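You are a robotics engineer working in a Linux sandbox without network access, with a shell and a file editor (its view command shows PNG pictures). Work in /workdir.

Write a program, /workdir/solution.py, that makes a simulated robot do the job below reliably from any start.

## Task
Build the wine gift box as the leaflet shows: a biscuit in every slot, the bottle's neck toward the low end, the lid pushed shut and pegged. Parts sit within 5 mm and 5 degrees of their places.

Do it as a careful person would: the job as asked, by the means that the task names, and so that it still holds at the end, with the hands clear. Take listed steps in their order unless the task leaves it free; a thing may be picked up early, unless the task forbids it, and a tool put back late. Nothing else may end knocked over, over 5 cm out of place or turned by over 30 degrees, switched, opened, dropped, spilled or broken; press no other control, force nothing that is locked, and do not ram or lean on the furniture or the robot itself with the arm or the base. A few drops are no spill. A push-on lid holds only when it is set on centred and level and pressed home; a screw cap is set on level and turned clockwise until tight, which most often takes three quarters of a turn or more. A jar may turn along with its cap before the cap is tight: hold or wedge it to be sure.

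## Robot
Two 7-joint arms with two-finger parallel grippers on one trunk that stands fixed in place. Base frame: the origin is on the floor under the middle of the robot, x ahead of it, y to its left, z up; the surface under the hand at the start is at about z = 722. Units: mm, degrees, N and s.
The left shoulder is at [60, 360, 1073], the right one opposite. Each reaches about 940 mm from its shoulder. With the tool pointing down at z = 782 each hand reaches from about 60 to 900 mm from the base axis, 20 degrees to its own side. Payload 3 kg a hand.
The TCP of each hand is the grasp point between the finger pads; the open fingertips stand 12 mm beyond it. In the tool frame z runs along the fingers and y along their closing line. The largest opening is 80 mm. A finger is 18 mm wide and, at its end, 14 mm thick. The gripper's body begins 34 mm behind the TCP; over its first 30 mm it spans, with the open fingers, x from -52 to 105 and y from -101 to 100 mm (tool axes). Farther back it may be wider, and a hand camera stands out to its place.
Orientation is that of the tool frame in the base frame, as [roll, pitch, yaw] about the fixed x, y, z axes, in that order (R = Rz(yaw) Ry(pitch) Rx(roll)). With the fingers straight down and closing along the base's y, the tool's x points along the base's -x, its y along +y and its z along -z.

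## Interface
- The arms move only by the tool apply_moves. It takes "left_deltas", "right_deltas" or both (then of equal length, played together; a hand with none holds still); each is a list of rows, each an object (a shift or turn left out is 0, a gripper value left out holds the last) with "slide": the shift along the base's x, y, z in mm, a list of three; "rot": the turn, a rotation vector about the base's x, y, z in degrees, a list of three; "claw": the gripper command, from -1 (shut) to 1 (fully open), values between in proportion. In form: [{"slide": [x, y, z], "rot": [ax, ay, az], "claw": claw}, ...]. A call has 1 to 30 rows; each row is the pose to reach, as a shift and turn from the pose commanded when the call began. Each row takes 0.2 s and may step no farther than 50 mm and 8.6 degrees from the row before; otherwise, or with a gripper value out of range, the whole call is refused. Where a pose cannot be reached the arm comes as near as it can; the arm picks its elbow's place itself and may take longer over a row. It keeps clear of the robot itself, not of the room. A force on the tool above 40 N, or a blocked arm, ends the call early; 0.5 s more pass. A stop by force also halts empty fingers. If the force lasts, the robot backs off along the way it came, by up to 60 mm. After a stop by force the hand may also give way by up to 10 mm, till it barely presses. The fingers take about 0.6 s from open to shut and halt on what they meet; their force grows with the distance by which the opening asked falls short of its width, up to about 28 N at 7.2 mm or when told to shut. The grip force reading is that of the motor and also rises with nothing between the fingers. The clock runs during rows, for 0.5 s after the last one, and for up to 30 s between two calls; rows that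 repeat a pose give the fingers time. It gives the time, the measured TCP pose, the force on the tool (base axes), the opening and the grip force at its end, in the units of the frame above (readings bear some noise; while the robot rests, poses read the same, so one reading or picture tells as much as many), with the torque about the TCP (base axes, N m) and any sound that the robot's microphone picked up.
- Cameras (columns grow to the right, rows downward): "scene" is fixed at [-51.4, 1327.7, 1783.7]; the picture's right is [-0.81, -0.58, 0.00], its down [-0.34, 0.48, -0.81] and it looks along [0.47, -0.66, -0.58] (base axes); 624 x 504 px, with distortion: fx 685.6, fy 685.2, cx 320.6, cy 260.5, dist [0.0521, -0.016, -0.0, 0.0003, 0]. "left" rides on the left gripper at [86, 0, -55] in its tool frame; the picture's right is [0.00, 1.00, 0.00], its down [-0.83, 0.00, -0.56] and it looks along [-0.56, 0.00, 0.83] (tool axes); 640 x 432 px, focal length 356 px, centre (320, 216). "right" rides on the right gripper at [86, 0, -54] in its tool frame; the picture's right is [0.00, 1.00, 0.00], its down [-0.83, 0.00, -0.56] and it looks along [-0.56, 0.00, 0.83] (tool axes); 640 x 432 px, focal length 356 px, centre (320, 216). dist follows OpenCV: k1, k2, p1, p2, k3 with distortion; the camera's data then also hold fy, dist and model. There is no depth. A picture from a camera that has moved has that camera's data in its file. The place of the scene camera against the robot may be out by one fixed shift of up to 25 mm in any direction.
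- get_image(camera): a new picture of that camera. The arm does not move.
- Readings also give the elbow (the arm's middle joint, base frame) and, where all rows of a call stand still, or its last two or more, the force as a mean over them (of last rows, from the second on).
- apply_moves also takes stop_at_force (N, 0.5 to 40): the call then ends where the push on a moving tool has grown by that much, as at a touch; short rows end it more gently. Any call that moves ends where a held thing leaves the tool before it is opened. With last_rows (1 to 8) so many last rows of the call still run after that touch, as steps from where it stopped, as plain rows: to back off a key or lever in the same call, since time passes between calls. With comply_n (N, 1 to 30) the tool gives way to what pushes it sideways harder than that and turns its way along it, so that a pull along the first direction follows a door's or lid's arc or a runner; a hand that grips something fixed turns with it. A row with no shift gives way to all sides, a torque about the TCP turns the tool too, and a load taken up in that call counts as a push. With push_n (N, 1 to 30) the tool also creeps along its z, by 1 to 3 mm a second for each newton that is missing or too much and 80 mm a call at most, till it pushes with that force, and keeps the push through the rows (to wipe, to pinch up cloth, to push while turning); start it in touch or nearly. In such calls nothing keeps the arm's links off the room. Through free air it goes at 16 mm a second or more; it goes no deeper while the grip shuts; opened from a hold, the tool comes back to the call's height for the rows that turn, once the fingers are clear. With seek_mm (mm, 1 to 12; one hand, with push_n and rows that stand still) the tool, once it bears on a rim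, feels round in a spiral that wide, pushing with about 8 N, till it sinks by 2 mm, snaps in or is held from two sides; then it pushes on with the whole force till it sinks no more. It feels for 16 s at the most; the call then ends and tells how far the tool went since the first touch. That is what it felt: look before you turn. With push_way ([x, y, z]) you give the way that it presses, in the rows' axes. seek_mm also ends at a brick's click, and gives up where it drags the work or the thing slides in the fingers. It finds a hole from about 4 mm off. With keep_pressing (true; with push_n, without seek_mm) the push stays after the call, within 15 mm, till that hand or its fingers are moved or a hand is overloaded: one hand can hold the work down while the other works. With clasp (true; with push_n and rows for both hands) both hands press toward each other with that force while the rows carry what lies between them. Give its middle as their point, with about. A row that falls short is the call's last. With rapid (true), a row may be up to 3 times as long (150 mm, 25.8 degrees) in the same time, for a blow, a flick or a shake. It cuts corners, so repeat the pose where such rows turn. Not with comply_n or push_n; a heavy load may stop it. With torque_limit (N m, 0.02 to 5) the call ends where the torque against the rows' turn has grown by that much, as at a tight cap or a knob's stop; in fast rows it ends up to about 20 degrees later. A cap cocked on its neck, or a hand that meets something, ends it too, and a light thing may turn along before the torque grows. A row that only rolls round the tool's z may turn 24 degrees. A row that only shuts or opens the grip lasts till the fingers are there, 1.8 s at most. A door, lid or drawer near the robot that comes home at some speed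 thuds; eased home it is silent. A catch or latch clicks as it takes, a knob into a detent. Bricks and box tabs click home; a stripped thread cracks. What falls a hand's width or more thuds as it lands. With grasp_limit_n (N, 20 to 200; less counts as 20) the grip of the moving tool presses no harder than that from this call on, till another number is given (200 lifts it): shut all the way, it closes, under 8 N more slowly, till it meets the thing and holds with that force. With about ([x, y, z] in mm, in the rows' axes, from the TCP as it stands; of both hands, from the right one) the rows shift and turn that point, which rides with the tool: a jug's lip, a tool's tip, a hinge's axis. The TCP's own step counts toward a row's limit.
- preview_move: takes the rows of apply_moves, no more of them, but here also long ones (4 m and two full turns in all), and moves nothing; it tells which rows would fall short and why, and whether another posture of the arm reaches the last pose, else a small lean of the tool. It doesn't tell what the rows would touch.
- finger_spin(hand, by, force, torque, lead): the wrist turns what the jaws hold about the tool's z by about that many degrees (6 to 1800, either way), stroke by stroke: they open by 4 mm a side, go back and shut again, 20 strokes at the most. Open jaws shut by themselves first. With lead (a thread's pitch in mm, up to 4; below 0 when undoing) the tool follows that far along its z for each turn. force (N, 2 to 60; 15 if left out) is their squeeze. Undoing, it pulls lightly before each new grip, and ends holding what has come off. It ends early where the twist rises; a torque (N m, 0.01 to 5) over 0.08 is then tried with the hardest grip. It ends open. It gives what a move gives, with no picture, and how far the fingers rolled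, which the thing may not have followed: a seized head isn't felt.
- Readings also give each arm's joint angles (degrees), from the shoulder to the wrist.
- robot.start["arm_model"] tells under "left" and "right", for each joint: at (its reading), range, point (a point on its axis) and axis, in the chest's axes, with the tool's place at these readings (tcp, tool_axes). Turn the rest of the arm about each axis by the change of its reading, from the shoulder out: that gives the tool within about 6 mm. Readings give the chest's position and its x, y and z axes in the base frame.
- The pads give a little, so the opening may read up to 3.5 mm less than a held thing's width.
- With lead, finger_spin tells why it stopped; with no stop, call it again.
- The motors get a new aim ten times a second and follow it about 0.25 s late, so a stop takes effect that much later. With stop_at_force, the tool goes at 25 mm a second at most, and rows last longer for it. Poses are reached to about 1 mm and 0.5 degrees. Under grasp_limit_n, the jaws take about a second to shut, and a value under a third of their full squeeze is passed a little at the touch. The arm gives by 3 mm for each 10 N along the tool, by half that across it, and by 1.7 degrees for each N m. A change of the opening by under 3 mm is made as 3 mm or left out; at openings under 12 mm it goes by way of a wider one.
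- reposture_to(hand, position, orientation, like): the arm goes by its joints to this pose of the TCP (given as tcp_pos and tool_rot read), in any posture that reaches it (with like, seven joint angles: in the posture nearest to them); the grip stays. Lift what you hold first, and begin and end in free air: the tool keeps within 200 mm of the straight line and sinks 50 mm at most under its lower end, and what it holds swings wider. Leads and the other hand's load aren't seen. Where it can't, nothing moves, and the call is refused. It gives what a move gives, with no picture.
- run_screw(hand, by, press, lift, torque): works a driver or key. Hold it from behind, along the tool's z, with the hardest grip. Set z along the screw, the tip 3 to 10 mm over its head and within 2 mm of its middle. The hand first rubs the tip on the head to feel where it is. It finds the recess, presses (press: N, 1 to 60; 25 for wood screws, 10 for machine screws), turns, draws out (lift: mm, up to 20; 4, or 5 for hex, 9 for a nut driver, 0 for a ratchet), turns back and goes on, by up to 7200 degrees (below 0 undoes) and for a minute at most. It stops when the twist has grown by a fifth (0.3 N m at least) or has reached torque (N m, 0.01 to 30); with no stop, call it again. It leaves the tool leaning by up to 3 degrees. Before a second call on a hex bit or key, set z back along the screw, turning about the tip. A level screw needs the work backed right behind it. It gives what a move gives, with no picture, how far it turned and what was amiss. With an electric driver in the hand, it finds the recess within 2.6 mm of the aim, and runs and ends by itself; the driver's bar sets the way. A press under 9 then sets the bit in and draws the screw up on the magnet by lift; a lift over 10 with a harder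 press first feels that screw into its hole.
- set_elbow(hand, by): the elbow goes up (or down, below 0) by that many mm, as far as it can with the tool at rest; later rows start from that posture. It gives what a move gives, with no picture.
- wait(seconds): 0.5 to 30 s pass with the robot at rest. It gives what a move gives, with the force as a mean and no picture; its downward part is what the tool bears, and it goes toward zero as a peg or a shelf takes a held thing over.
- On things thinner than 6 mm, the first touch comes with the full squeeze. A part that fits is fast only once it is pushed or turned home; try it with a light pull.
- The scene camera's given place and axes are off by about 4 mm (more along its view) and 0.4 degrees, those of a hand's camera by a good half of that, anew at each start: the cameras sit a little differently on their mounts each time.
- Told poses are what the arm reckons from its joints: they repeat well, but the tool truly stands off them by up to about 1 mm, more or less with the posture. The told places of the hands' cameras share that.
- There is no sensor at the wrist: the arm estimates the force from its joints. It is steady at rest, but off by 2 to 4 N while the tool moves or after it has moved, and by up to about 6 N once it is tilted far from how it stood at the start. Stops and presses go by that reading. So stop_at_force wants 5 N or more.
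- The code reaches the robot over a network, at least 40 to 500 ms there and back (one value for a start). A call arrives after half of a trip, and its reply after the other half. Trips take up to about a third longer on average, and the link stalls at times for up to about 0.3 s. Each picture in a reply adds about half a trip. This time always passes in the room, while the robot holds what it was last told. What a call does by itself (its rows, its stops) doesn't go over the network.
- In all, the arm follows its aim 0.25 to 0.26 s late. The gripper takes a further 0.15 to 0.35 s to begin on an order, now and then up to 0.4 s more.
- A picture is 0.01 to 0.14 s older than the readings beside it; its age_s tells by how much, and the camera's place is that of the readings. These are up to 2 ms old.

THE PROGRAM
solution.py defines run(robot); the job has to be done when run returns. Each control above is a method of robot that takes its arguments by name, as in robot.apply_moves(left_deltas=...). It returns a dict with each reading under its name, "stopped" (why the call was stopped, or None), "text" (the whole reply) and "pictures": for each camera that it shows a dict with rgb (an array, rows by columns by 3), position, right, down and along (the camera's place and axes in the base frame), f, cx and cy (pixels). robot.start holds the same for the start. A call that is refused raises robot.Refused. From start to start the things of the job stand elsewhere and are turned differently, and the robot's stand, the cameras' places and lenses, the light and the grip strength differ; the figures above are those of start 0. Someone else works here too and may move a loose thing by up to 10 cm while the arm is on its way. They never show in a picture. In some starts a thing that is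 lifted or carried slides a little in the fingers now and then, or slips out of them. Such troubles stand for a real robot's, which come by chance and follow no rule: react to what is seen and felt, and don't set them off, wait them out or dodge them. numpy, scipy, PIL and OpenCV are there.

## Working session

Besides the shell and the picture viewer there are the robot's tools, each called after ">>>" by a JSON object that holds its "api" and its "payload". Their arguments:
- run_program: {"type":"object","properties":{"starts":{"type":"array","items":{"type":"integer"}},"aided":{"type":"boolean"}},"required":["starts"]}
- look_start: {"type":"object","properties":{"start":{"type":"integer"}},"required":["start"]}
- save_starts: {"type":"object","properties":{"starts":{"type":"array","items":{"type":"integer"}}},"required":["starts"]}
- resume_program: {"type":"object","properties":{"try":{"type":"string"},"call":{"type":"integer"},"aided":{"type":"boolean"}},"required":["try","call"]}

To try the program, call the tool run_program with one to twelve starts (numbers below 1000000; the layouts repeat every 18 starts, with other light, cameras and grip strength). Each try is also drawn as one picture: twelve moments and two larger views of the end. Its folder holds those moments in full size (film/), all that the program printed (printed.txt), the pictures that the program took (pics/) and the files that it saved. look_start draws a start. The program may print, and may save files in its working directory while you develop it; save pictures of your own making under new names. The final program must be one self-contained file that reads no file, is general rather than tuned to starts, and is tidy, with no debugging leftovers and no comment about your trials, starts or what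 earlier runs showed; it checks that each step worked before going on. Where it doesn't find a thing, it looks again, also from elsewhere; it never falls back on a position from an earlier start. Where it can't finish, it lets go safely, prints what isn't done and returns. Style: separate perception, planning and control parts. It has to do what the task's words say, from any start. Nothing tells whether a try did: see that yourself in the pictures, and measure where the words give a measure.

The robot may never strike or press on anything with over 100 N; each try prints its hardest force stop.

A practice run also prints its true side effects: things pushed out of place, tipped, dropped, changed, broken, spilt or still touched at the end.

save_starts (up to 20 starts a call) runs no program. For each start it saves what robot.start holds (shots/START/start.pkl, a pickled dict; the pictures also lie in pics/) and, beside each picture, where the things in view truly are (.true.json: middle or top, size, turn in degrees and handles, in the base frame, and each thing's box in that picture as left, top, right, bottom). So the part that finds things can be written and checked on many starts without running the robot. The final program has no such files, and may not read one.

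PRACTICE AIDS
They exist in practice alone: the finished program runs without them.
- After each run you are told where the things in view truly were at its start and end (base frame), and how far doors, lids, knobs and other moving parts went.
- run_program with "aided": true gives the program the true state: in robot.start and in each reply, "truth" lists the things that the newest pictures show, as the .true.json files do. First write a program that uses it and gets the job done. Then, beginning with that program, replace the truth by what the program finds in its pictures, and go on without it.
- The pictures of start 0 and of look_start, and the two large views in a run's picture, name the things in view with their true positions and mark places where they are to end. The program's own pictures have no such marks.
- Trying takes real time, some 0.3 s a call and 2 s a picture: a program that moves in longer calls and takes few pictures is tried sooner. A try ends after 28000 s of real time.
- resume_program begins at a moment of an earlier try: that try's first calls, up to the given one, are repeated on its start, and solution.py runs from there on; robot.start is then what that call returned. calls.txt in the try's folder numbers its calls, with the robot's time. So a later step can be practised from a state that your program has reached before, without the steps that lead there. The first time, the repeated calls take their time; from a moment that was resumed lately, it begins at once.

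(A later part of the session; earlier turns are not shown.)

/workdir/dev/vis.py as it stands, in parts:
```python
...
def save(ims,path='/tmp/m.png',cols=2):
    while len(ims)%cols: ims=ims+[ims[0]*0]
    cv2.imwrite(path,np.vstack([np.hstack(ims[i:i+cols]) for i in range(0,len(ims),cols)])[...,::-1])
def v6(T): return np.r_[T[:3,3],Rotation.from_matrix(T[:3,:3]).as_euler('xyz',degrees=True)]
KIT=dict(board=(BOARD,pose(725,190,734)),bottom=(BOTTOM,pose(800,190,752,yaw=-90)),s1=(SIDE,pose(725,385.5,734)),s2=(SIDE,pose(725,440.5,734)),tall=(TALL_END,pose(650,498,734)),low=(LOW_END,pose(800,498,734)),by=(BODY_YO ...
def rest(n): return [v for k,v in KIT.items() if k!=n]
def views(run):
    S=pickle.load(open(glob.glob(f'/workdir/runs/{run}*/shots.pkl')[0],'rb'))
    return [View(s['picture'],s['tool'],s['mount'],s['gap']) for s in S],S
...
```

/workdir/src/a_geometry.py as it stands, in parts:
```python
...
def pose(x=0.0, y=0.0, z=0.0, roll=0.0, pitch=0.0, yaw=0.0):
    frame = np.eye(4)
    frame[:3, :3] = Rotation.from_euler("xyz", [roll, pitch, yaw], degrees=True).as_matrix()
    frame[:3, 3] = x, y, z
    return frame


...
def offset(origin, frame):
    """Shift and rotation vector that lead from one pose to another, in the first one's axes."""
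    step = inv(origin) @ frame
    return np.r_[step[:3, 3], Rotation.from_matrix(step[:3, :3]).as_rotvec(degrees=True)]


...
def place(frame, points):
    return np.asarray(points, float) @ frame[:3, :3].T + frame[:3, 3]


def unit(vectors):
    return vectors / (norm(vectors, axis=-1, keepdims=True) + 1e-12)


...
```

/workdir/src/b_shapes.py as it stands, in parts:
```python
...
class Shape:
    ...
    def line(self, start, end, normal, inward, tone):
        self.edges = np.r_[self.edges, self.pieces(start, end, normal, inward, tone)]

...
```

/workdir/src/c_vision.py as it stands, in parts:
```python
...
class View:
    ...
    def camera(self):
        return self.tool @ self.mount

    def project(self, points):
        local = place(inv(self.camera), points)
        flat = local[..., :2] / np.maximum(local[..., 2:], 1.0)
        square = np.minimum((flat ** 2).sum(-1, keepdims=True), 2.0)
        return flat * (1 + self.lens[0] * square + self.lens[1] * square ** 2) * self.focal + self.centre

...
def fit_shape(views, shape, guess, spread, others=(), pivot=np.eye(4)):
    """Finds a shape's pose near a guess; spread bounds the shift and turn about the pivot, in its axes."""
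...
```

```bash
cd /workdir && for f in dev/build.py dev/debug.py dev/vis.py dev/v.py dev/l.sh dev/meas.py dev/ik.py dev/mont.py; do echo "### $f"; cat $f; done
```

```text
### dev/build.py
"""build.py [final] | build.py [resume RUN LABEL] [stop LABEL] [extra FILE]"""
import sys,glob,re,pickle
a=sys.argv[1:]
src=''.join(open(f).read() for f in sorted(glob.glob('/workdir/src/*.py')))
if 'final' in a:
    src=''.join(l for l in src.splitlines(True) if not l.rstrip().endswith('#D'))
else:
    res=None
    if 'resume' in a:
        run,label=a[a.index('resume')+1:][:2]; d=glob.glob(f'/workdir/runs/{run}*')[0]
        res=[c for c in pickle.load(open(d+'/checks.pkl','rb')) if c['label']==label][0]; res['arm_model']=None; print('resume',d.split('/')[-1],'call',res['call'])
    src+='\n'+open('/workdir/dev/debug.py').read()+f"\nRESUME={res!r}\nSTOP={(a[a.index('stop')+1] if 'stop' in a else None)!r}\n"
    src+="_run=run\n"
    if 'extra' in a: src+=open(a[a.index('extra')+1]).read()
    src+="def run(robot): dev_run(robot,_run)\n"
open('/workdir/solution.py','w').write(src); compile(src,'solution.py','exec'); print(len(src.splitlines()),'lines')
### dev/debug.py
# ---- development harness
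import pickle as _pk, time as _time, os as _os
np.set_printoptions(suppress=True, precision=2, linewidth=220)
_S = dict(calls=0, shots=[], quiet=False, t0=_time.time(), checks=[])
def v6(T): return np.r_[T[:3, 3], Rotation.from_matrix(T[:3, :3]).as_euler('xyz', degrees=True)]
def log(*a):
    with open('log.txt', 'a') as f: print(*a, file=f)
def say(*a):
    log('>>', *a); print(*a)
def trace(h, rows, options):
    r = h.reading; n = h.name; last = rows[-1]
    extra = {k: v for k, v in r.items() if 'sound' in k or 'since' in k}
    log(f"#{_S['calls']} t{r['time']} {n[0]} n{len(rows)}", np.array(last.get('slide', [])), np.array(last.get('rot', [])), rows[0].get('claw', ''), options or '', '->', np.array(r[n + '_tcp_pos']), 'lag', difference(h.tool, h.measured)[:3].round(1), np.array(r[n + '_tool_rot']),
        'F', np.array(r[n + '_wrist_force']), 'T', np.array(r[n + '_torque']), 'gap', r[n + '_finger_gap'], r[n + '_finger_force'], 'q4,7', r[n + '_joint angles'][3], r[n + '_joint angles'][6], r['stopped'] or '', extra or '')
    if r['stopped'] or 'seek_mm' in options: log('   TEXT', ' | '.join(l for l in r['text'].splitlines() if not l.startswith(('left_', 'right_', 'chest', 'time'))))
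def keep(h, picture):
    log(f"#{_S['calls']} picture {len(_S['shots'])}", h.name)
    _S['shots'].append(dict(picture=picture, tool=h.tool, mount=h.mount, gap=h.gap, hand=h.name, call=_S['calls'], truth=_S.get('truth')))
def truth(*names):
    for t in _S.get('truth') or []:
        if any(n in t['name'] for n in names): log('   truth', t['name'], t['centre'], t['yaw'], t['tilt'])
def show(what, fit, ref=None):
    log('   fit', what, v6(fit.frame) if ref is None else offset(ref, fit.frame), 'doubt', fit.doubt, f'{fit.matched:.0f}/{fit.visible}')
class _Counted:
    def __init__(s, robot): s._r = robot
    def __getattr__(s, k):
        v = getattr(s._r, k)
        if k in ('start', 'Refused') or not callable(v): return v
        def call(*a, **kw):
            _S['calls'] += 1
            r = v(*a, **kw)
            if k == 'get_image': _S['truth'] = r.get('truth')
            return r
        return call
def checkpoint(job, label):
    _S['checks'].append(dict(label=label, call=_S['calls'], state=job_state(job)))
    _pk.dump(_S['checks'], open('checks.pkl', 'wb')); say(f"== {label} at call {_S['calls']} t={job.left.reading['time']} real {_time.time() - _S['t0']:.0f}")
def job_state(job):
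    return dict(mounts={h.name: h.mount.tolist() for h in (job.left, job.right)}, parts={p.name: (None if p.frame is None else p.frame.tolist(), p.seated) for p in job.kit.parts})
def restore(job, state):
    for h in (job.left, job.right): h.mount = np.array(state['mounts'][h.name])
    for p in job.kit.parts:
        if p.name in state['parts']:
            f, p.seated = state['parts'][p.name]; p.frame = None if f is None else np.array(f)
def dev_run(robot, body):
    if RESUME:
        _S['calls'] = RESUME['call']
        r = robot.wait(seconds=0.5); st = dict(r); st['arm_model'] = RESUME['arm_model']
        st['pictures'] = {n: dict(position=[0, 0, 0], right=[1, 0, 0], down=[0, 1, 0], along=[0, 0, 1]) for n in ('left', 'right')}
        _S['calls'] += 1
    c = _Counted(robot)
    if RESUME: c.start = st
    try: body(c)
    finally:
        _pk.dump(_S['shots'], open('shots.pkl', 'wb')); print('real', round(_time.time() - _S['t0']), 'calls', _S['calls'], 'pictures', len(_S['shots']))
### dev/vis.py
import sys,pickle,glob,time
for f in sorted(glob.glob('/workdir/src/[abc]_*.py')): exec(compile(open(f).read(),f,'exec'))
np.set_printoptions(suppress=True,precision=2,linewidth=200)
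NOM=np.eye(4); _a=np.radians(55.8); NOM[:3,:3]=np.array([[0,1,0],[-np.sin(_a),0,-np.cos(_a)],[-np.cos(_a),0,np.sin(_a)]]).T; NOM[:3,3]=86,0,-54.5
def toolof(r,h): return pose(*r[h+'_tcp_pos'],*r[h+'_tool_rot'])
def oldviews(path,hand='left'):
    out=[]
    for s in pickle.load(open(path,'rb')):
        if hand not in s['pictures']: continue
        p=s['pictures'][hand]
        if 'read' in s: T=toolof(s['read'],hand); out.append(View(p,T,inv(T)@camera_pose(p),s['read'][hand+'_finger_gap']))
        else: out.append(View(p,camera_pose(p)@inv(NOM),NOM,80))
    return out
def draw(view,items,sc=2,others=()):
    im=cv2.resize(view.rgb.astype(np.uint8),None,fx=sc,fy=sc,interpolation=cv2.INTER_CUBIC)
    for i,(sh,fr) in enumerate(items):
        p=Probe(view,sh,fr,[x for j,x in enumerate(items) if j!=i]+list(others),np.zeros(6))
        if not p.count: continue
        m,s=p.nearest(2.0)
        for uv,n,mm,ss in zip(p.pixels,p.normals,m,s):
            c=(0,255,0) if ss>.25 and abs(mm)<1 else (255,255,0) if ss>.25 else (255,0,0)
            t=np.array([-n[1],n[0]]); a=((uv+.5)*sc-.5-3*t)*16; b=((uv+.5)*sc-.5+3*t)*16
            cv2.line(im,tuple(int(x) for x in a),tuple(int(x) for x in b),c,1,cv2.LINE_AA,4)
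    return im
def save(ims,path='/tmp/m.png',cols=2):
    while len(ims)%cols: ims=ims+[ims[0]*0]
    cv2.imwrite(path,np.vstack([np.hstack(ims[i:i+cols]) for i in range(0,len(ims),cols)])[...,::-1])
def v6(T): return np.r_[T[:3,3],Rotation.from_matrix(T[:3,:3]).as_euler('xyz',degrees=True)]
KIT=dict(board=(BOARD,pose(725,190,734)),bottom=(BOTTOM,pose(800,190,752,yaw=-90)),s1=(SIDE,pose(725,385.5,734)),s2=(SIDE,pose(725,440.5,734)),tall=(TALL_END,pose(650,498,734)),low=(LOW_END,pose(800,498,734)),by=(BODY_YOKE,pose(650,555,734)),ny=(NECK_YOKE,pose(800,555,734)),bottle=(BOTTLE,pose(725,-25,769)),lid=(LID,pose(725,-145,748)),**{'b%d'%k:(BISCUIT,pose(675,135+34*k,749)) for k in range(6)})
def rest(n): return [v for k,v in KIT.items() if k!=n]
def views(run):
    S=pickle.load(open(glob.glob(f'/workdir/runs/{run}*/shots.pkl')[0],'rb'))
    return [View(s['picture'],s['tool'],s['mount'],s['gap']) for s in S],S
def checks(run): return {c['label']:c for c in pickle.load(open(glob.glob(f'/workdir/runs/{run}*/checks.pkl')[0],'rb'))}
### dev/v.py
exec(open('/workdir/dev/vis.py').read())
S=pickle.load(open(glob.glob(f'/workdir/runs/{sys.argv[1]}*/shots.pkl')[0],'rb'))
ims=[]
for i in map(int,sys.argv[2:]):
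    im=S[i]['picture']['rgb'].copy(); cv2.putText(im,f"{i} #{S[i]['call']}",(4,14),0,.5,(0,255,0)); ims.append(im)
save(ims,cols=3 if len(ims)>4 else 2 if len(ims)>1 else 1)
### dev/l.sh
#!/bin/bash
# l.sh RUN [from-pattern] : compact log
f=$(ls -d /workdir/runs/$1*/ | head -1)log.txt
sed -e 's/stopped in row \([0-9]*\).*as was asked.*/STOP\1/' -e 's/T \[[^]]*\] //' -e "s/{'stop_at_force': \([0-9]*\)}/saf\1/" -e 's/\[0\. 0\. 0\.\]//' -e 's/  */ /g' $f | grep -v -e TEXT | cut -c1-${2:-200}
### dev/meas.py
import numpy as np, pickle, cv2
from scipy.spatial.transform import Rotation as Rot
from scipy.optimize import least_squares
from scipy.ndimage import map_coordinates, gaussian_filter1d
np.set_printoptions(suppress=True,precision=2,linewidth=200)
class Cam:
    def __init__(s,p,d=np.zeros(6)):
        s.p=p; R=np.array([p['right'],p['down'],p['along']]).T; R=Rot.from_matrix(R).as_matrix()
        s.c=np.array(p['position'])+R@d[:3]; s.R=R@Rot.from_rotvec(d[3:6],degrees=True).as_matrix(); s.f=p['f']*(1+(d[6] if len(d)>6 else 0)/100); s.pp=np.array([p['cx']-.5,p['cy']-.5])
    def proj(s,X):
        q=(np.asarray(X,float)-s.c)@s.R; return q[...,:2]/np.maximum(q[...,2:],1)*s.f+s.pp
    def back(s,uv,axis,val):
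        d=s.R@np.r_[(np.array(uv)-s.pp)/s.f,1]; return s.c+d*(val-s.c[axis])/d[axis]
    def rect(s,o,a,b,na,nb,sc):
        "ortho picture: o + a*i/sc + b*j/sc"
        i,j=np.meshgrid(np.arange(int(na*sc)),np.arange(int(nb*sc)))
        X=np.array(o)+i[...,None]/sc*np.array(a)+j[...,None]/sc*np.array(b)
        uv=s.proj(X).astype(np.float32); return cv2.remap(s.p['rgb'],uv[...,0],uv[...,1],cv2.INTER_CUBIC)
def grid(im,o,sc,step=10,sa=1,sb=1):
    im=im.copy(); h,w=im.shape[:2]
    for ax,(n,o0,sg) in enumerate([(w,o[0],sa),(h,o[1],sb)]):
        for v in range(int(o0)-400,int(o0)+400):
            k=int(round((v-o0)*sg*sc))
            if 0<=k<n:
                L=14 if v%step==0 else 8 if v%5==0 else 4
                if ax==0: cv2.line(im,(k,0),(k,L),(0,255,0),1)
                else: cv2.line(im,(0,k),(L,k),(0,255,0),1)
                if v%step==0:
                    cv2.putText(im,str(v),(k-12,26) if ax==0 else (16,k+4),0,0.4,(0,255,255),1)
    for v in range(int(o[0])-400,int(o[0])+400):
        for u in range(int(o[1])-400,int(o[1])+400):
            if v%step==0 and u%step==0:
                cv2.circle(im,(int(round((v-o[0])*sa*sc)),int(round((u-o[1])*sb*sc))),1,(0,255,0),-1)
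    return im
def find(cam,P0,P1,rng,n=None):
    a,b=cam.proj(P0),cam.proj(P1); n=int(np.clip(np.linalg.norm(np.array(P1)-P0)/5,3,40))
    t=(np.arange(n)+.5)/n; X=np.array(P0)+t[:,None]*(np.array(P1)-P0)
    uv=cam.proj(X); d=cam.proj(X+(np.array(P1)-P0)*1e-3)-uv; d/=np.linalg.norm(d,axis=1)[:,None]+1e-9; nr=np.c_[-d[:,1],d[:,0]]
    ok=(uv[:,0]>10)&(uv[:,0]<630)&(uv[:,1]>10)&(uv[:,1]<422)&~((uv[:,1]>295)&(np.abs(uv[:,0]-320)>120))&(((X-cam.c)@cam.R)[:,2]>20)
    X,uv,d,nr=X[ok],uv[ok],d[ok],nr[ok]
    if not len(X): return X,uv,nr
    s=np.arange(-rng,rng+.01,.25); im=cam.p['rgb'].astype(np.float32)
    P=uv[:,None,None]+s[None,:,None,None]*nr[:,None,None]+np.arange(-3,4)[None,None,:,None]*d[:,None,None]
    pr=np.stack([map_coordinates(im[...,c],[P[...,1],P[...,0]],order=1,mode='nearest').mean(2) for c in range(3)],-1)
    g=np.linalg.norm(gaussian_filter1d(pr,3,axis=1,order=1),axis=2)*4
    k=g.argmax(1); ok=(k>1)&(k<len(s)-2)&(g.max(1)>6)
    return X[ok],(uv+s[k][:,None]*nr)[ok],nr[ok]
def rectedges(x0,x1,y0,y1,z):
    c=[[x0,y0,z],[x1,y0,z],[x1,y1,z],[x0,y1,z]]; return [(c[i],c[(i+1)%4]) for i in range(4)]
def calib(pics,edges,nf=6):
    d=np.zeros(nf)
    for rng in (8,5,3,2):
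        M=[(p,)+find(Cam(p,d),a,b,rng) for p in pics for a,b in edges]; M=[m for m in M if len(m[1])]
        def res(d):
            C={id(p):Cam(p,d) for p in pics}
            return np.concatenate([((C[id(p)].proj(X)-uv)*n).sum(1) for p,X,uv,n in M])
        d=least_squares(res,d,loss='cauchy',f_scale=0.5).x; r=res(d)
    print('calib',d,np.median(np.abs(r)),len(r)); return d
### dev/ik.py
import numpy as np, pickle
from scipy.spatial.transform import Rotation as Rot
np.set_printoptions(suppress=True,precision=1,linewidth=200)
def rv(v): return Rot.from_rotvec(np.asarray(v,float), degrees=True).as_matrix()
def stretch(hand,p,R):
    sh=np.array([60,360 if hand=='left' else -360,1073.]); v=sh-p; u=-R[:,2]; a=v@u
    d=np.hypot(a-207,np.sqrt(v@v-a*a)-88); c=(d*d-326.6**2-392.7**2)/(2*326.6*392.7)
    return round(d,1), round(26.8+np.degrees(np.arccos(c)),1) if c<1 else None
def tool(yaw=0,tilt=0): return rv([0,0,yaw])@rv([0,tilt,0])@np.diag([-1.,1,-1])
### dev/mont.py
import sys
from PIL import Image, ImageDraw
fs=sys.argv[2:]; cols=3 if len(fs)>4 else 2
if len(fs)==1: cols=1
ims=[Image.open(f).convert('RGB') for f in fs]
w=max(i.width for i in ims); h=max(i.height for i in ims)
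W=Image.new('RGB',(w*cols,h*((len(fs)+cols-1)//cols)))
for i,(f,im) in enumerate(zip(fs,ims)):
    ImageDraw.Draw(im).text((4,4),f[-22:],fill=(0,255,0)); W.paste(im,(w*(i%cols),h*(i//cols)))
W.save(sys.argv[1])
```

View /workdir/start0/pics/000_scene.png

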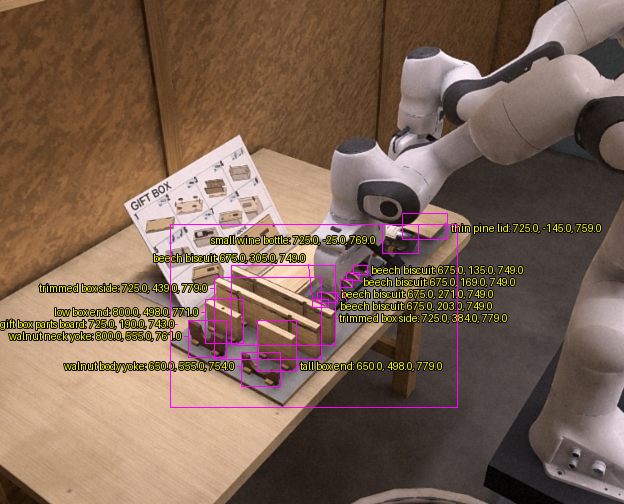

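```bash
cd /workdir && python3 dev/v.py 010 10 11 12 13 14 15 && cp /tmp/m.png /tmp/m1.png && python3 dev/v.py 010 16 17 18 19 20 22 && cp /tmp/m.png /tmp/m2.png; bash dev/l.sh 010 160 | grep -v ' n[0-9]' | head -60
```

```text
#3 picture 0 left
#5 picture 1 left
#7 picture 2 left
#9 picture 3 left
#11 picture 4 left
#13 picture 5 left
#15 picture 6 left
#17 picture 7 left
#19 picture 8 left
#21 picture 9 left
 fit cal [-0.08 0.08 -0.07 -0. 0.01 -0.04] doubt [0.29 0.21 0.61 0.15 0.14 0.07] 50/51
 fit cal [-0.11 0.05 0.16 0.13 -0.01 0.12] doubt [0.19 0.07 0.07 0.08 0.08 0.05] 123/138
 fit cal [ 0.34 0.53 -0.66 -0. -0.03 0.01] doubt [0.28 0.16 0.12 0.13 0.1 0.11] 95/96
 fit cal [-0.63 0.16 -0.37 0.07 0.1 0.16] doubt [0.13 0.07 0.15 0.11 0.07 0.05] 141/142
 fit cal [ 0.65 0.11 -0.34 -0.02 -0.1 -0.03] doubt [0.24 0.06 0.12 0.12 0.06 0.03] 138/138
 fit cal [ 0.73 -0.03 -0.21 -0.01 -0.06 -0.08] doubt [0.1 0.06 0.15 0.13 0.09 0.03] 152/152
 fit cal [ 0.07 -0.23 0.37 0.13 0.01 0.07] doubt [0.11 0.07 0.16 0.12 0.07 0.04] 146/150
 fit cal [ 0.32 0.33 0.13 0.06 -0.06 -0.1 ] doubt [0.23 0.06 0.12 0.12 0.06 0.03] 138/138
 fit cal [ 0. -0.48 0.03 0.01 -0.06 -0.22] doubt [0.08 0.07 0.21 0.14 0.11 0.04] 126/126
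 fit cal [-0.52 -0.25 -0.34 -0.03 0.02 0.07] doubt [0.19 0.08 0.14 0.12 0.1 0.05] 124/125
[799.58 189.32 752.63 0. 0. -89.95] [ 84.39 -0.58 -57.15 -34.24 0.22 89.97]
#23 picture 10 left
#25 picture 11 left
#27 picture 12 left
#29 picture 13 left
#31 picture 14 left
#33 picture 15 left
#35 picture 16 left
#37 picture 17 left
#40 picture 18 right
#42 picture 19 right
time: 89.2
left_tcp_pos: [600.3, 150.4, 950.2]
left_tool_rot: [-179.9, 0.0, -90.0]
left_wrist_force: [-1.1, 0.7, -0.5]
left_mean force: [-0.9, 0.54, -0.49]
left_torque: [-0.06, -0.2, 0.02]
left_finger_gap: 80.0
left_finger_force: 0.1
left_joint angles: [72.7, 22.8, -54.0, 118.7, 24.2, 50.0, 94.8]
left_elbow: [173.1, 220.9, 1346.0]
right_tcp_pos: [617.5, -101.4, 1080.1]
right_tool_rot: [179.7, 43.7, -100.4]
right_wrist_force: [1.3, 0.5, -0.8]
right_mean force: [1.24, 0.48, -1.01]
right_torque: [0.2, -0.25, 0.03]
right_finger_gap: 80.0
right_finger_force: 0.1
right_joint angles: [35.0, 4.4, -18.0, 119.4, 56.6, 49.3, -98.4]
right_elbow: [158.1, -322.0, 1382.1]
left joints allow a turn about the tool's z of: [320.0, -40.0]
chest position: [0.0, 0.0, 1072.9]
chest axes: [[1.0, 0.0, 0.0], [0.0, 1.0, 0.0], [0.0, 0.0, 1.0]]
#45 picture 20 left
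>> [0.7, -0.8, -1.1] [-0.14, 0.18, 0.23] 57.2
>> [0.7, 1.9, -9.0] [-0.2, 0.03, -0.01] 57.2
#52 picture 21 left
 truth small wine bottle [725.0, -24.0, 794.0] 0.0 0
#54 picture 22 left
 truth small wine bottle [725.0, -24.0, 794.0] 0.0 0
```

View /tmp/m1.png

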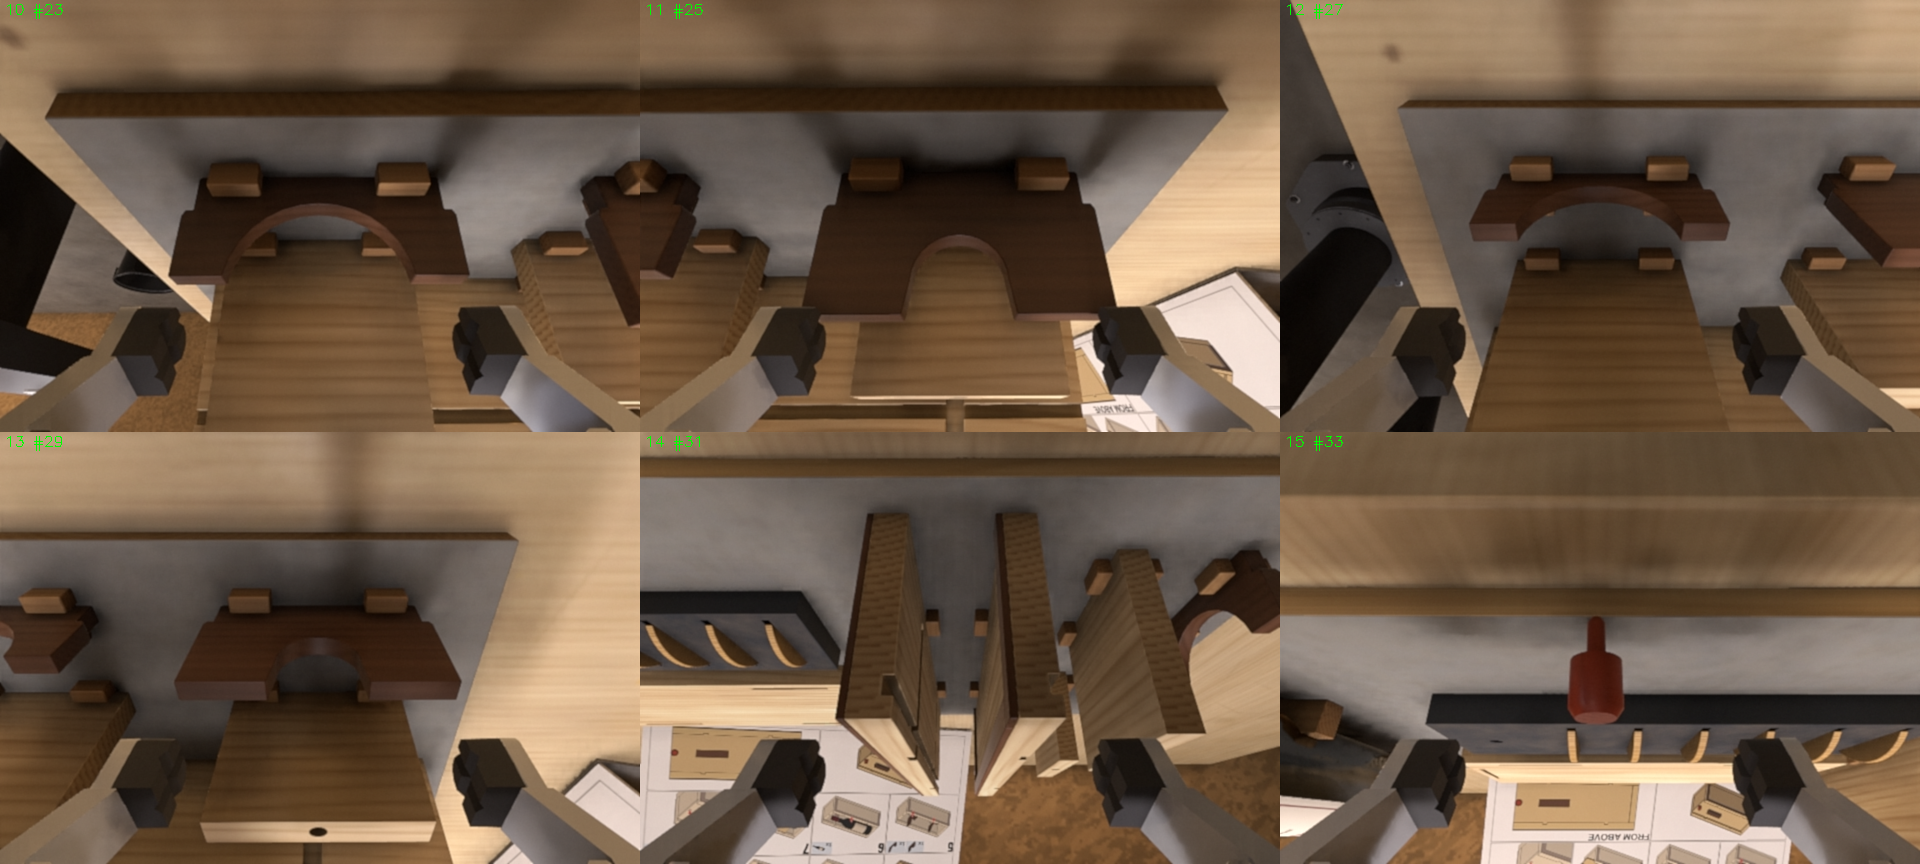

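View /tmp/m2.png

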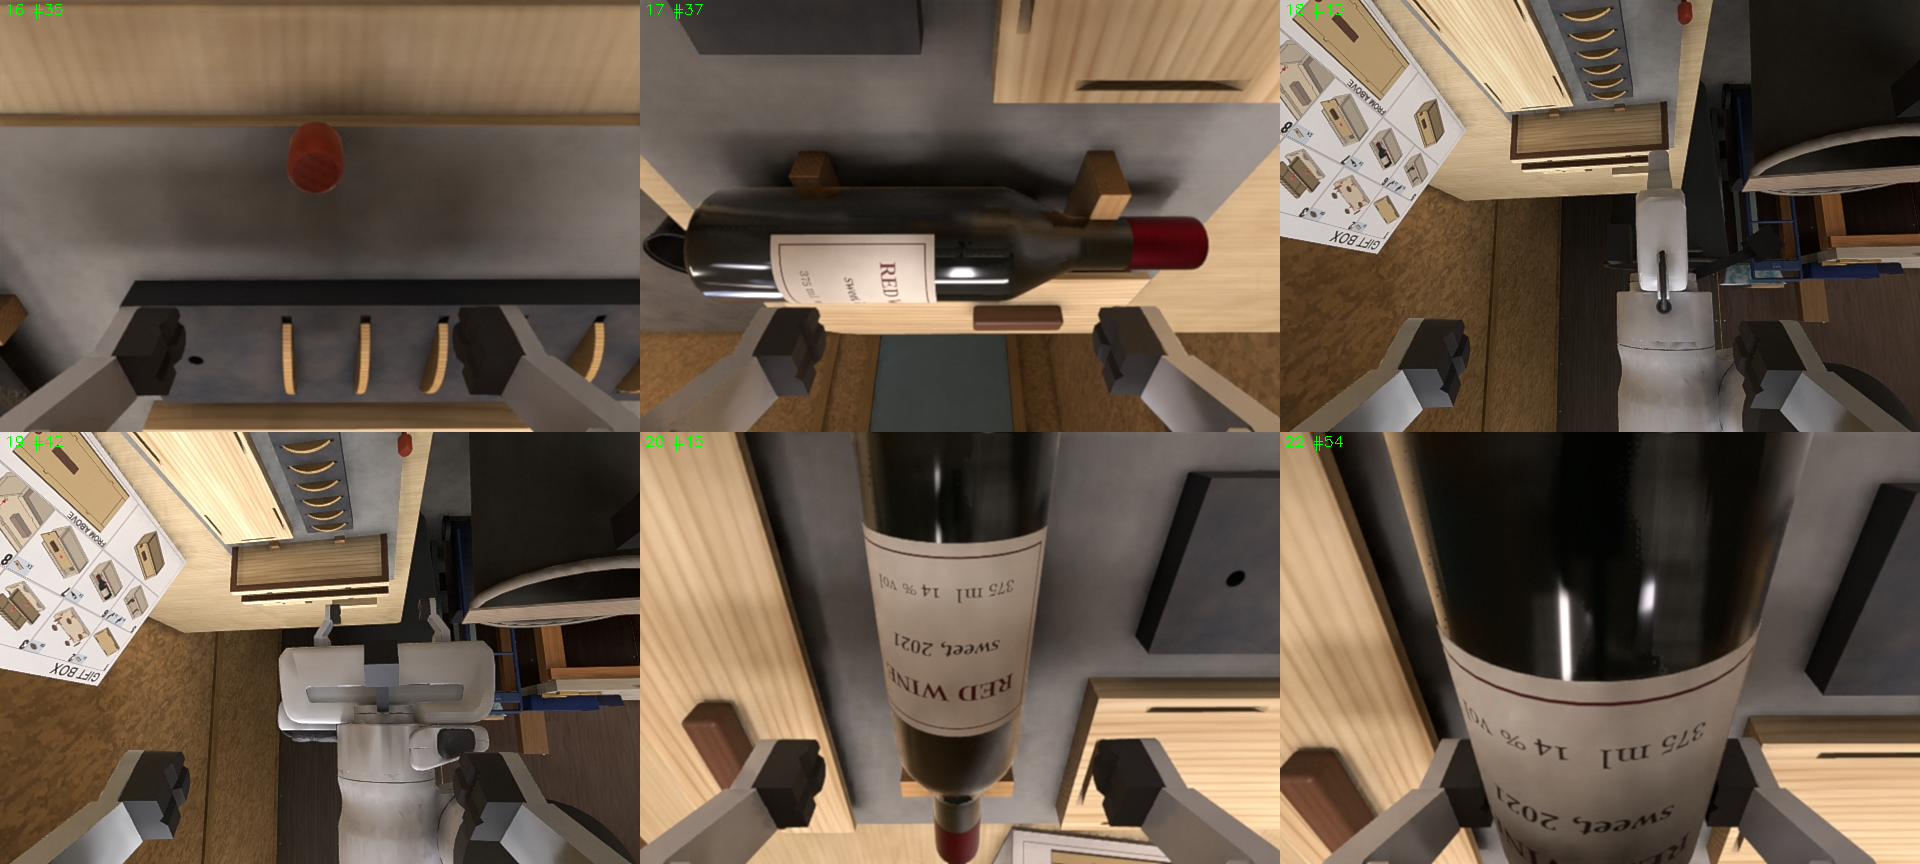

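```bash
cd /workdir && cat > dev/ortho.py <<'EOF'
exec(open('/workdir/dev/vis.py').read())
def ortho(view,frame,a,b,ra,rb,sc,gain=1.0,step=10):
    "plane through frame origin spanned by local axes a,b; ra, rb ranges; b drawn upward"
    i,j=np.meshgrid(np.arange(ra[0],ra[1],1/sc),np.arange(rb[1],rb[0],-1/sc))
    P=place(frame,i[...,None]*np.array(a)+j[...,None]*np.array(b))
    uv=view.project(P).astype(np.float32)
    im=np.clip(cv2.remap(view.rgb,uv[...,0],uv[...,1],cv2.INTER_CUBIC),0,255)
    im=(255*(im/255)**(1/gain)).astype(np.uint8)
    for u in range(int(ra[0]),int(ra[1])+1):
        k=int(round((u-ra[0])*sc)); L=14 if u%step==0 else 8 if u%5==0 else 4
        cv2.line(im,(k,0),(k,L),(0,255,0),1)
        if u%step==0: cv2.putText(im,str(u),(k-12,26),0,.4,(0,255,255))
    for v in range(int(rb[0]),int(rb[1])+1):
        k=int(round((rb[1]-v)*sc)); L=14 if v%step==0 else 8 if v%5==0 else 4
        cv2.line(im,(0,k),(L,k),(0,255,0),1)
        if v%step==0: cv2.putText(im,str(v),(16,k+4),0,.4,(0,255,255))
    for u in range(int(ra[0]),int(ra[1])+1):
        for v in range(int(rb[0]),int(rb[1])+1):
            if u%5==0 and v%5==0: cv2.circle(im,(int(round((u-ra[0])*sc)),int(round((rb[1]-v)*sc))),1 if u%10==0 and v%10==0 else 0,(0,255,0),-1)
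    return im
EOF
cat > /tmp/t.py <<'EOF'
exec(open('/workdir/dev/ortho.py').read())
V,S=views('010')
for k in (10,11,12,13,14,15,16,17): print(k,v6(V[k].tool),V[k].camera[:3,3])
for t in S[10]['truth']: print(t)
# tall end / low end as references
for k,n in ((10,'tall'),(12,'tall'),(11,'low'),(13,'low')):
    f=fit_shape([V[k]],*KIT[n],(3,3,3,.3,.3,1),rest(n)); print(k,n,offset(KIT[n][1],f.frame),f.matched,f.visible)
ims=[ortho(V[10],pose(650,559.5,734),X,Z,(-56,56),(-6,62),8,1.8),ortho(V[11],pose(800,559.5,734),X,Z,(-56,56),(-6,62),8,1.8),
ortho(V[12],pose(650,559.5,734),X,Z,(-56,56),(-6,62),8,1.8),ortho(V[13],pose(800,559.5,734),X,Z,(-56,56),(-6,62),8,1.8)]
save(ims)
EOF
python3 /tmp/t.py | cut -c1-250
```

```text
10 [650.   568.85 800.36 180.    25.8   89.94] [649.52 669.7  815.08]
11 [800.   568.85 803.36 180.    25.8   89.9 ] [799.59 669.7  818.08]
12 [650.   553.25 826.71 180.     0.8   90.  ] [649.41 638.43 882.67]
13 [800.   553.25 826.71 180.     0.8   90.  ] [799.41 638.43 882.67]
14 [573.62 413.   845.67 180.    28.8  180.  ] [472.14 412.42 855.1 ]
15 [ 567.62  148.    785.67 -180.     28.8  -180.  ] [466.14 147.41 795.1 ]
16 [605.81 148.   795.2  180.    -0.1  180.  ] [521.52 147.42 852.49]
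17 [725.    31.02 841.12 180.    18.8   90.  ] [724.42 129.33 868.02]
{'name': 'beech biscuit', 'centre': [675.0, 305.0, 749.0], 'size': [56.0, 4.0, 23.0], 'yaw': 0.0, 'tilt': 2, 'foot_top_z': [737.0, 762.0]}
{'name': 'beech biscuit', 'centre': [675.0, 271.0, 749.0], 'size': [56.0, 4.0, 23.0], 'yaw': 0.0, 'tilt': 2, 'foot_top_z': [737.0, 762.0]}
{'name': 'beech biscuit', 'centre': [675.0, 237.0, 749.0], 'size': [56.0, 4.0, 23.0], 'yaw': 0.0, 'tilt': 2, 'foot_top_z': [737.0, 762.0]}
{'name': 'beech biscuit', 'centre': [675.0, 203.0, 749.0], 'size': [56.0, 4.0, 23.0], 'yaw': 0.0, 'tilt': 2, 'foot_top_z': [737.0, 762.0]}
{'name': 'beech biscuit', 'centre': [675.0, 169.0, 749.0], 'size': [56.0, 4.0, 23.0], 'yaw': 0.0, 'tilt': 2, 'foot_top_z': [737.0, 762.0]}
{'name': 'beech biscuit', 'centre': [675.0, 135.0, 749.0], 'size': [56.0, 4.0, 23.0], 'yaw': 0.0, 'tilt': 2, 'foot_top_z': [737.0, 762.0]}
{'name': 'trimmed box side', 'centre': [725.0, 384.0, 779.0], 'size': [286.0, 18.0, 90.0], 'yaw': 0.0, 'tilt': 0, 'foot_top_z': [734.0, 824.0]}
{'name': 'trimmed box side', 'centre': [725.0, 439.0, 779.0], 'size': [286.0, 18.0, 90.0], 'yaw': 0.0, 'tilt': 0, 'foot_top_z': [734.0, 824.0]}
{'name': 'tall box end', 'centre': [650.0, 498.0, 779.0], 'size': [91.0, 15.0, 90.0], 'yaw': 0.0, 'tilt': 0, 'foot_top_z': [734.0, 824.0]}
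{'name': 'low box end', 'centre': [800.0, 498.0, 771.0], 'size': [91.0, 15.0, 74.0], 'yaw': 0.0, 'tilt': 0, 'foot_top_z': [734.0, 808.0]}
{'name': 'walnut body yoke', 'centre': [650.0, 555.0, 754.0], 'size': [99.0, 9.0, 40.0], 'yaw': 0.0, 'tilt': 0, 'foot_top_z': [734.0, 774.0]}
{'name': 'walnut neck yoke', 'centre': [800.0, 555.0, 761.0], 'size': [99.0, 9.0, 55.0], 'yaw': 0.0, 'tilt': 0, 'foot_top_z': [734.0, 789.0]}
{'name': 'small wine bottle', 'centre': [725.0, -25.0, 769.0], 'size': [240.0, 57.0, 57.0], 'yaw': 0.0, 'tilt': 0, 'foot_top_z': [740.0, 798.0]}
{'name': 'thin pine lid', 'centre': [725.0, -145.0, 759.0], 'size': [270.0, 99.0, 22.0], 'yaw': 0.0, 'tilt': 0, 'foot_top_z': [748.0, 770.0]}
{'name': 'red lid peg', 'centre': [566.0, 148.0, 750.0], 'size': [16.0, 16.0, 33.0], 'yaw': -95.0, 'tilt': 0, 'foot_top_z': [734.0, 767.0]}
{'name': 'gift box parts board', 'centre': [725.0, 190.0, 743.0], 'size': [800.0, 320.0, 42.0], 'yaw': -90.0, 'tilt': 0, 'foot_top_z': [722.0, 764.0]}
10 tall [0. 0. 0. 0. 0. 0.] 0.0 0
12 tall [0. 0. 0. 0. 0. 0.] 0.0 0
11 low [0. 0. 0. 0. 0. 0.] 0.0 0
13 low [-0.93 -0.5   1.   -0.04 -0.01  0.05] 42.0 42
```

View /tmp/m.png

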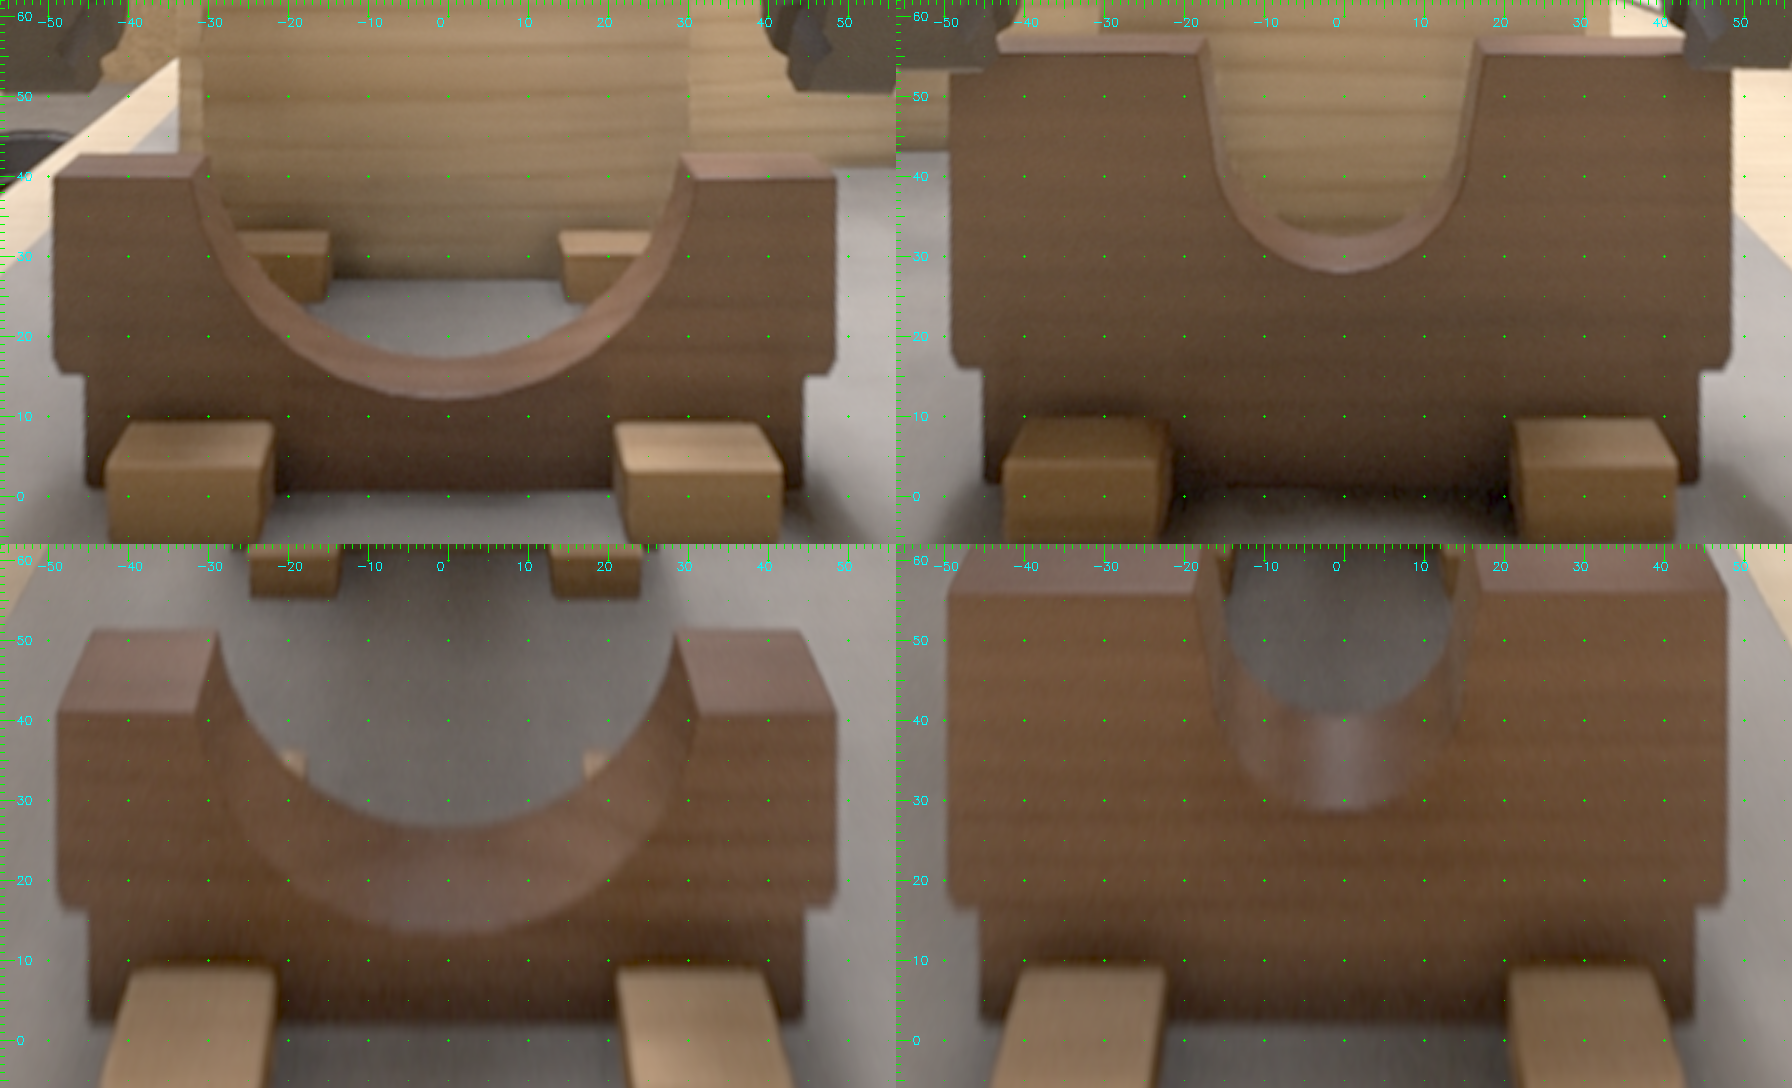

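```bash
cd /workdir && cat > /tmp/t.py <<'EOF'
exec(open('/workdir/dev/ortho.py').read())
V,S=views('010')
a=ortho(V[14],pose(582,385.5,734),Y,Z,(-20,20),(-6,96),8,1.6)
b=ortho(V[14],pose(582,440.5,734),Y,Z,(-20,20),(-6,96),8,1.6)
c=ortho(V[15],pose(566,148,734),Y,Z,(-20,20),(-6,45),16,1.6)
im1=np.hstack([a,b,c])
d=ortho(V[17],pose(725,-25,769),X,unit(np.array([0,-.55,.84])),(-128,128),(-35,35),5,1.6)
e=ortho(V[17],pose(725,-25+28.5*.82,769+28.5*.57),X,unit(np.array([0,-.55,.84])),(-128,128),(-15,25),5,1.6)
print(im1.shape,d.shape)
save([im1,d,e][:1],cols=1); cv2.imwrite('/tmp/m.png',np.vstack([im1,d,e])[...,::-1])
print(v6(V[18].tool),V[18].camera[:3,3],v6(V[19].tool))
a=ortho(V[18],pose(600,150-101,950),X,Z,(-120,120),(-30,200),3,1.3)
b=ortho(V[19],pose(600,150-25,950),X,Z,(-120,120),(-30,200),3,1.3)
save([a,b],'/tmp/m2.png')
EOF
python3 /tmp/t.py | cut -c1-250
```

```text
(816, 1280, 3) (350, 1280, 3)
[ 617.33 -101.72 1080.19  179.96   43.79 -100.03] [ 599.52 -200.1  1060.04] [ 617.33 -101.72 1080.19  179.96   43.79 -100.03]
```

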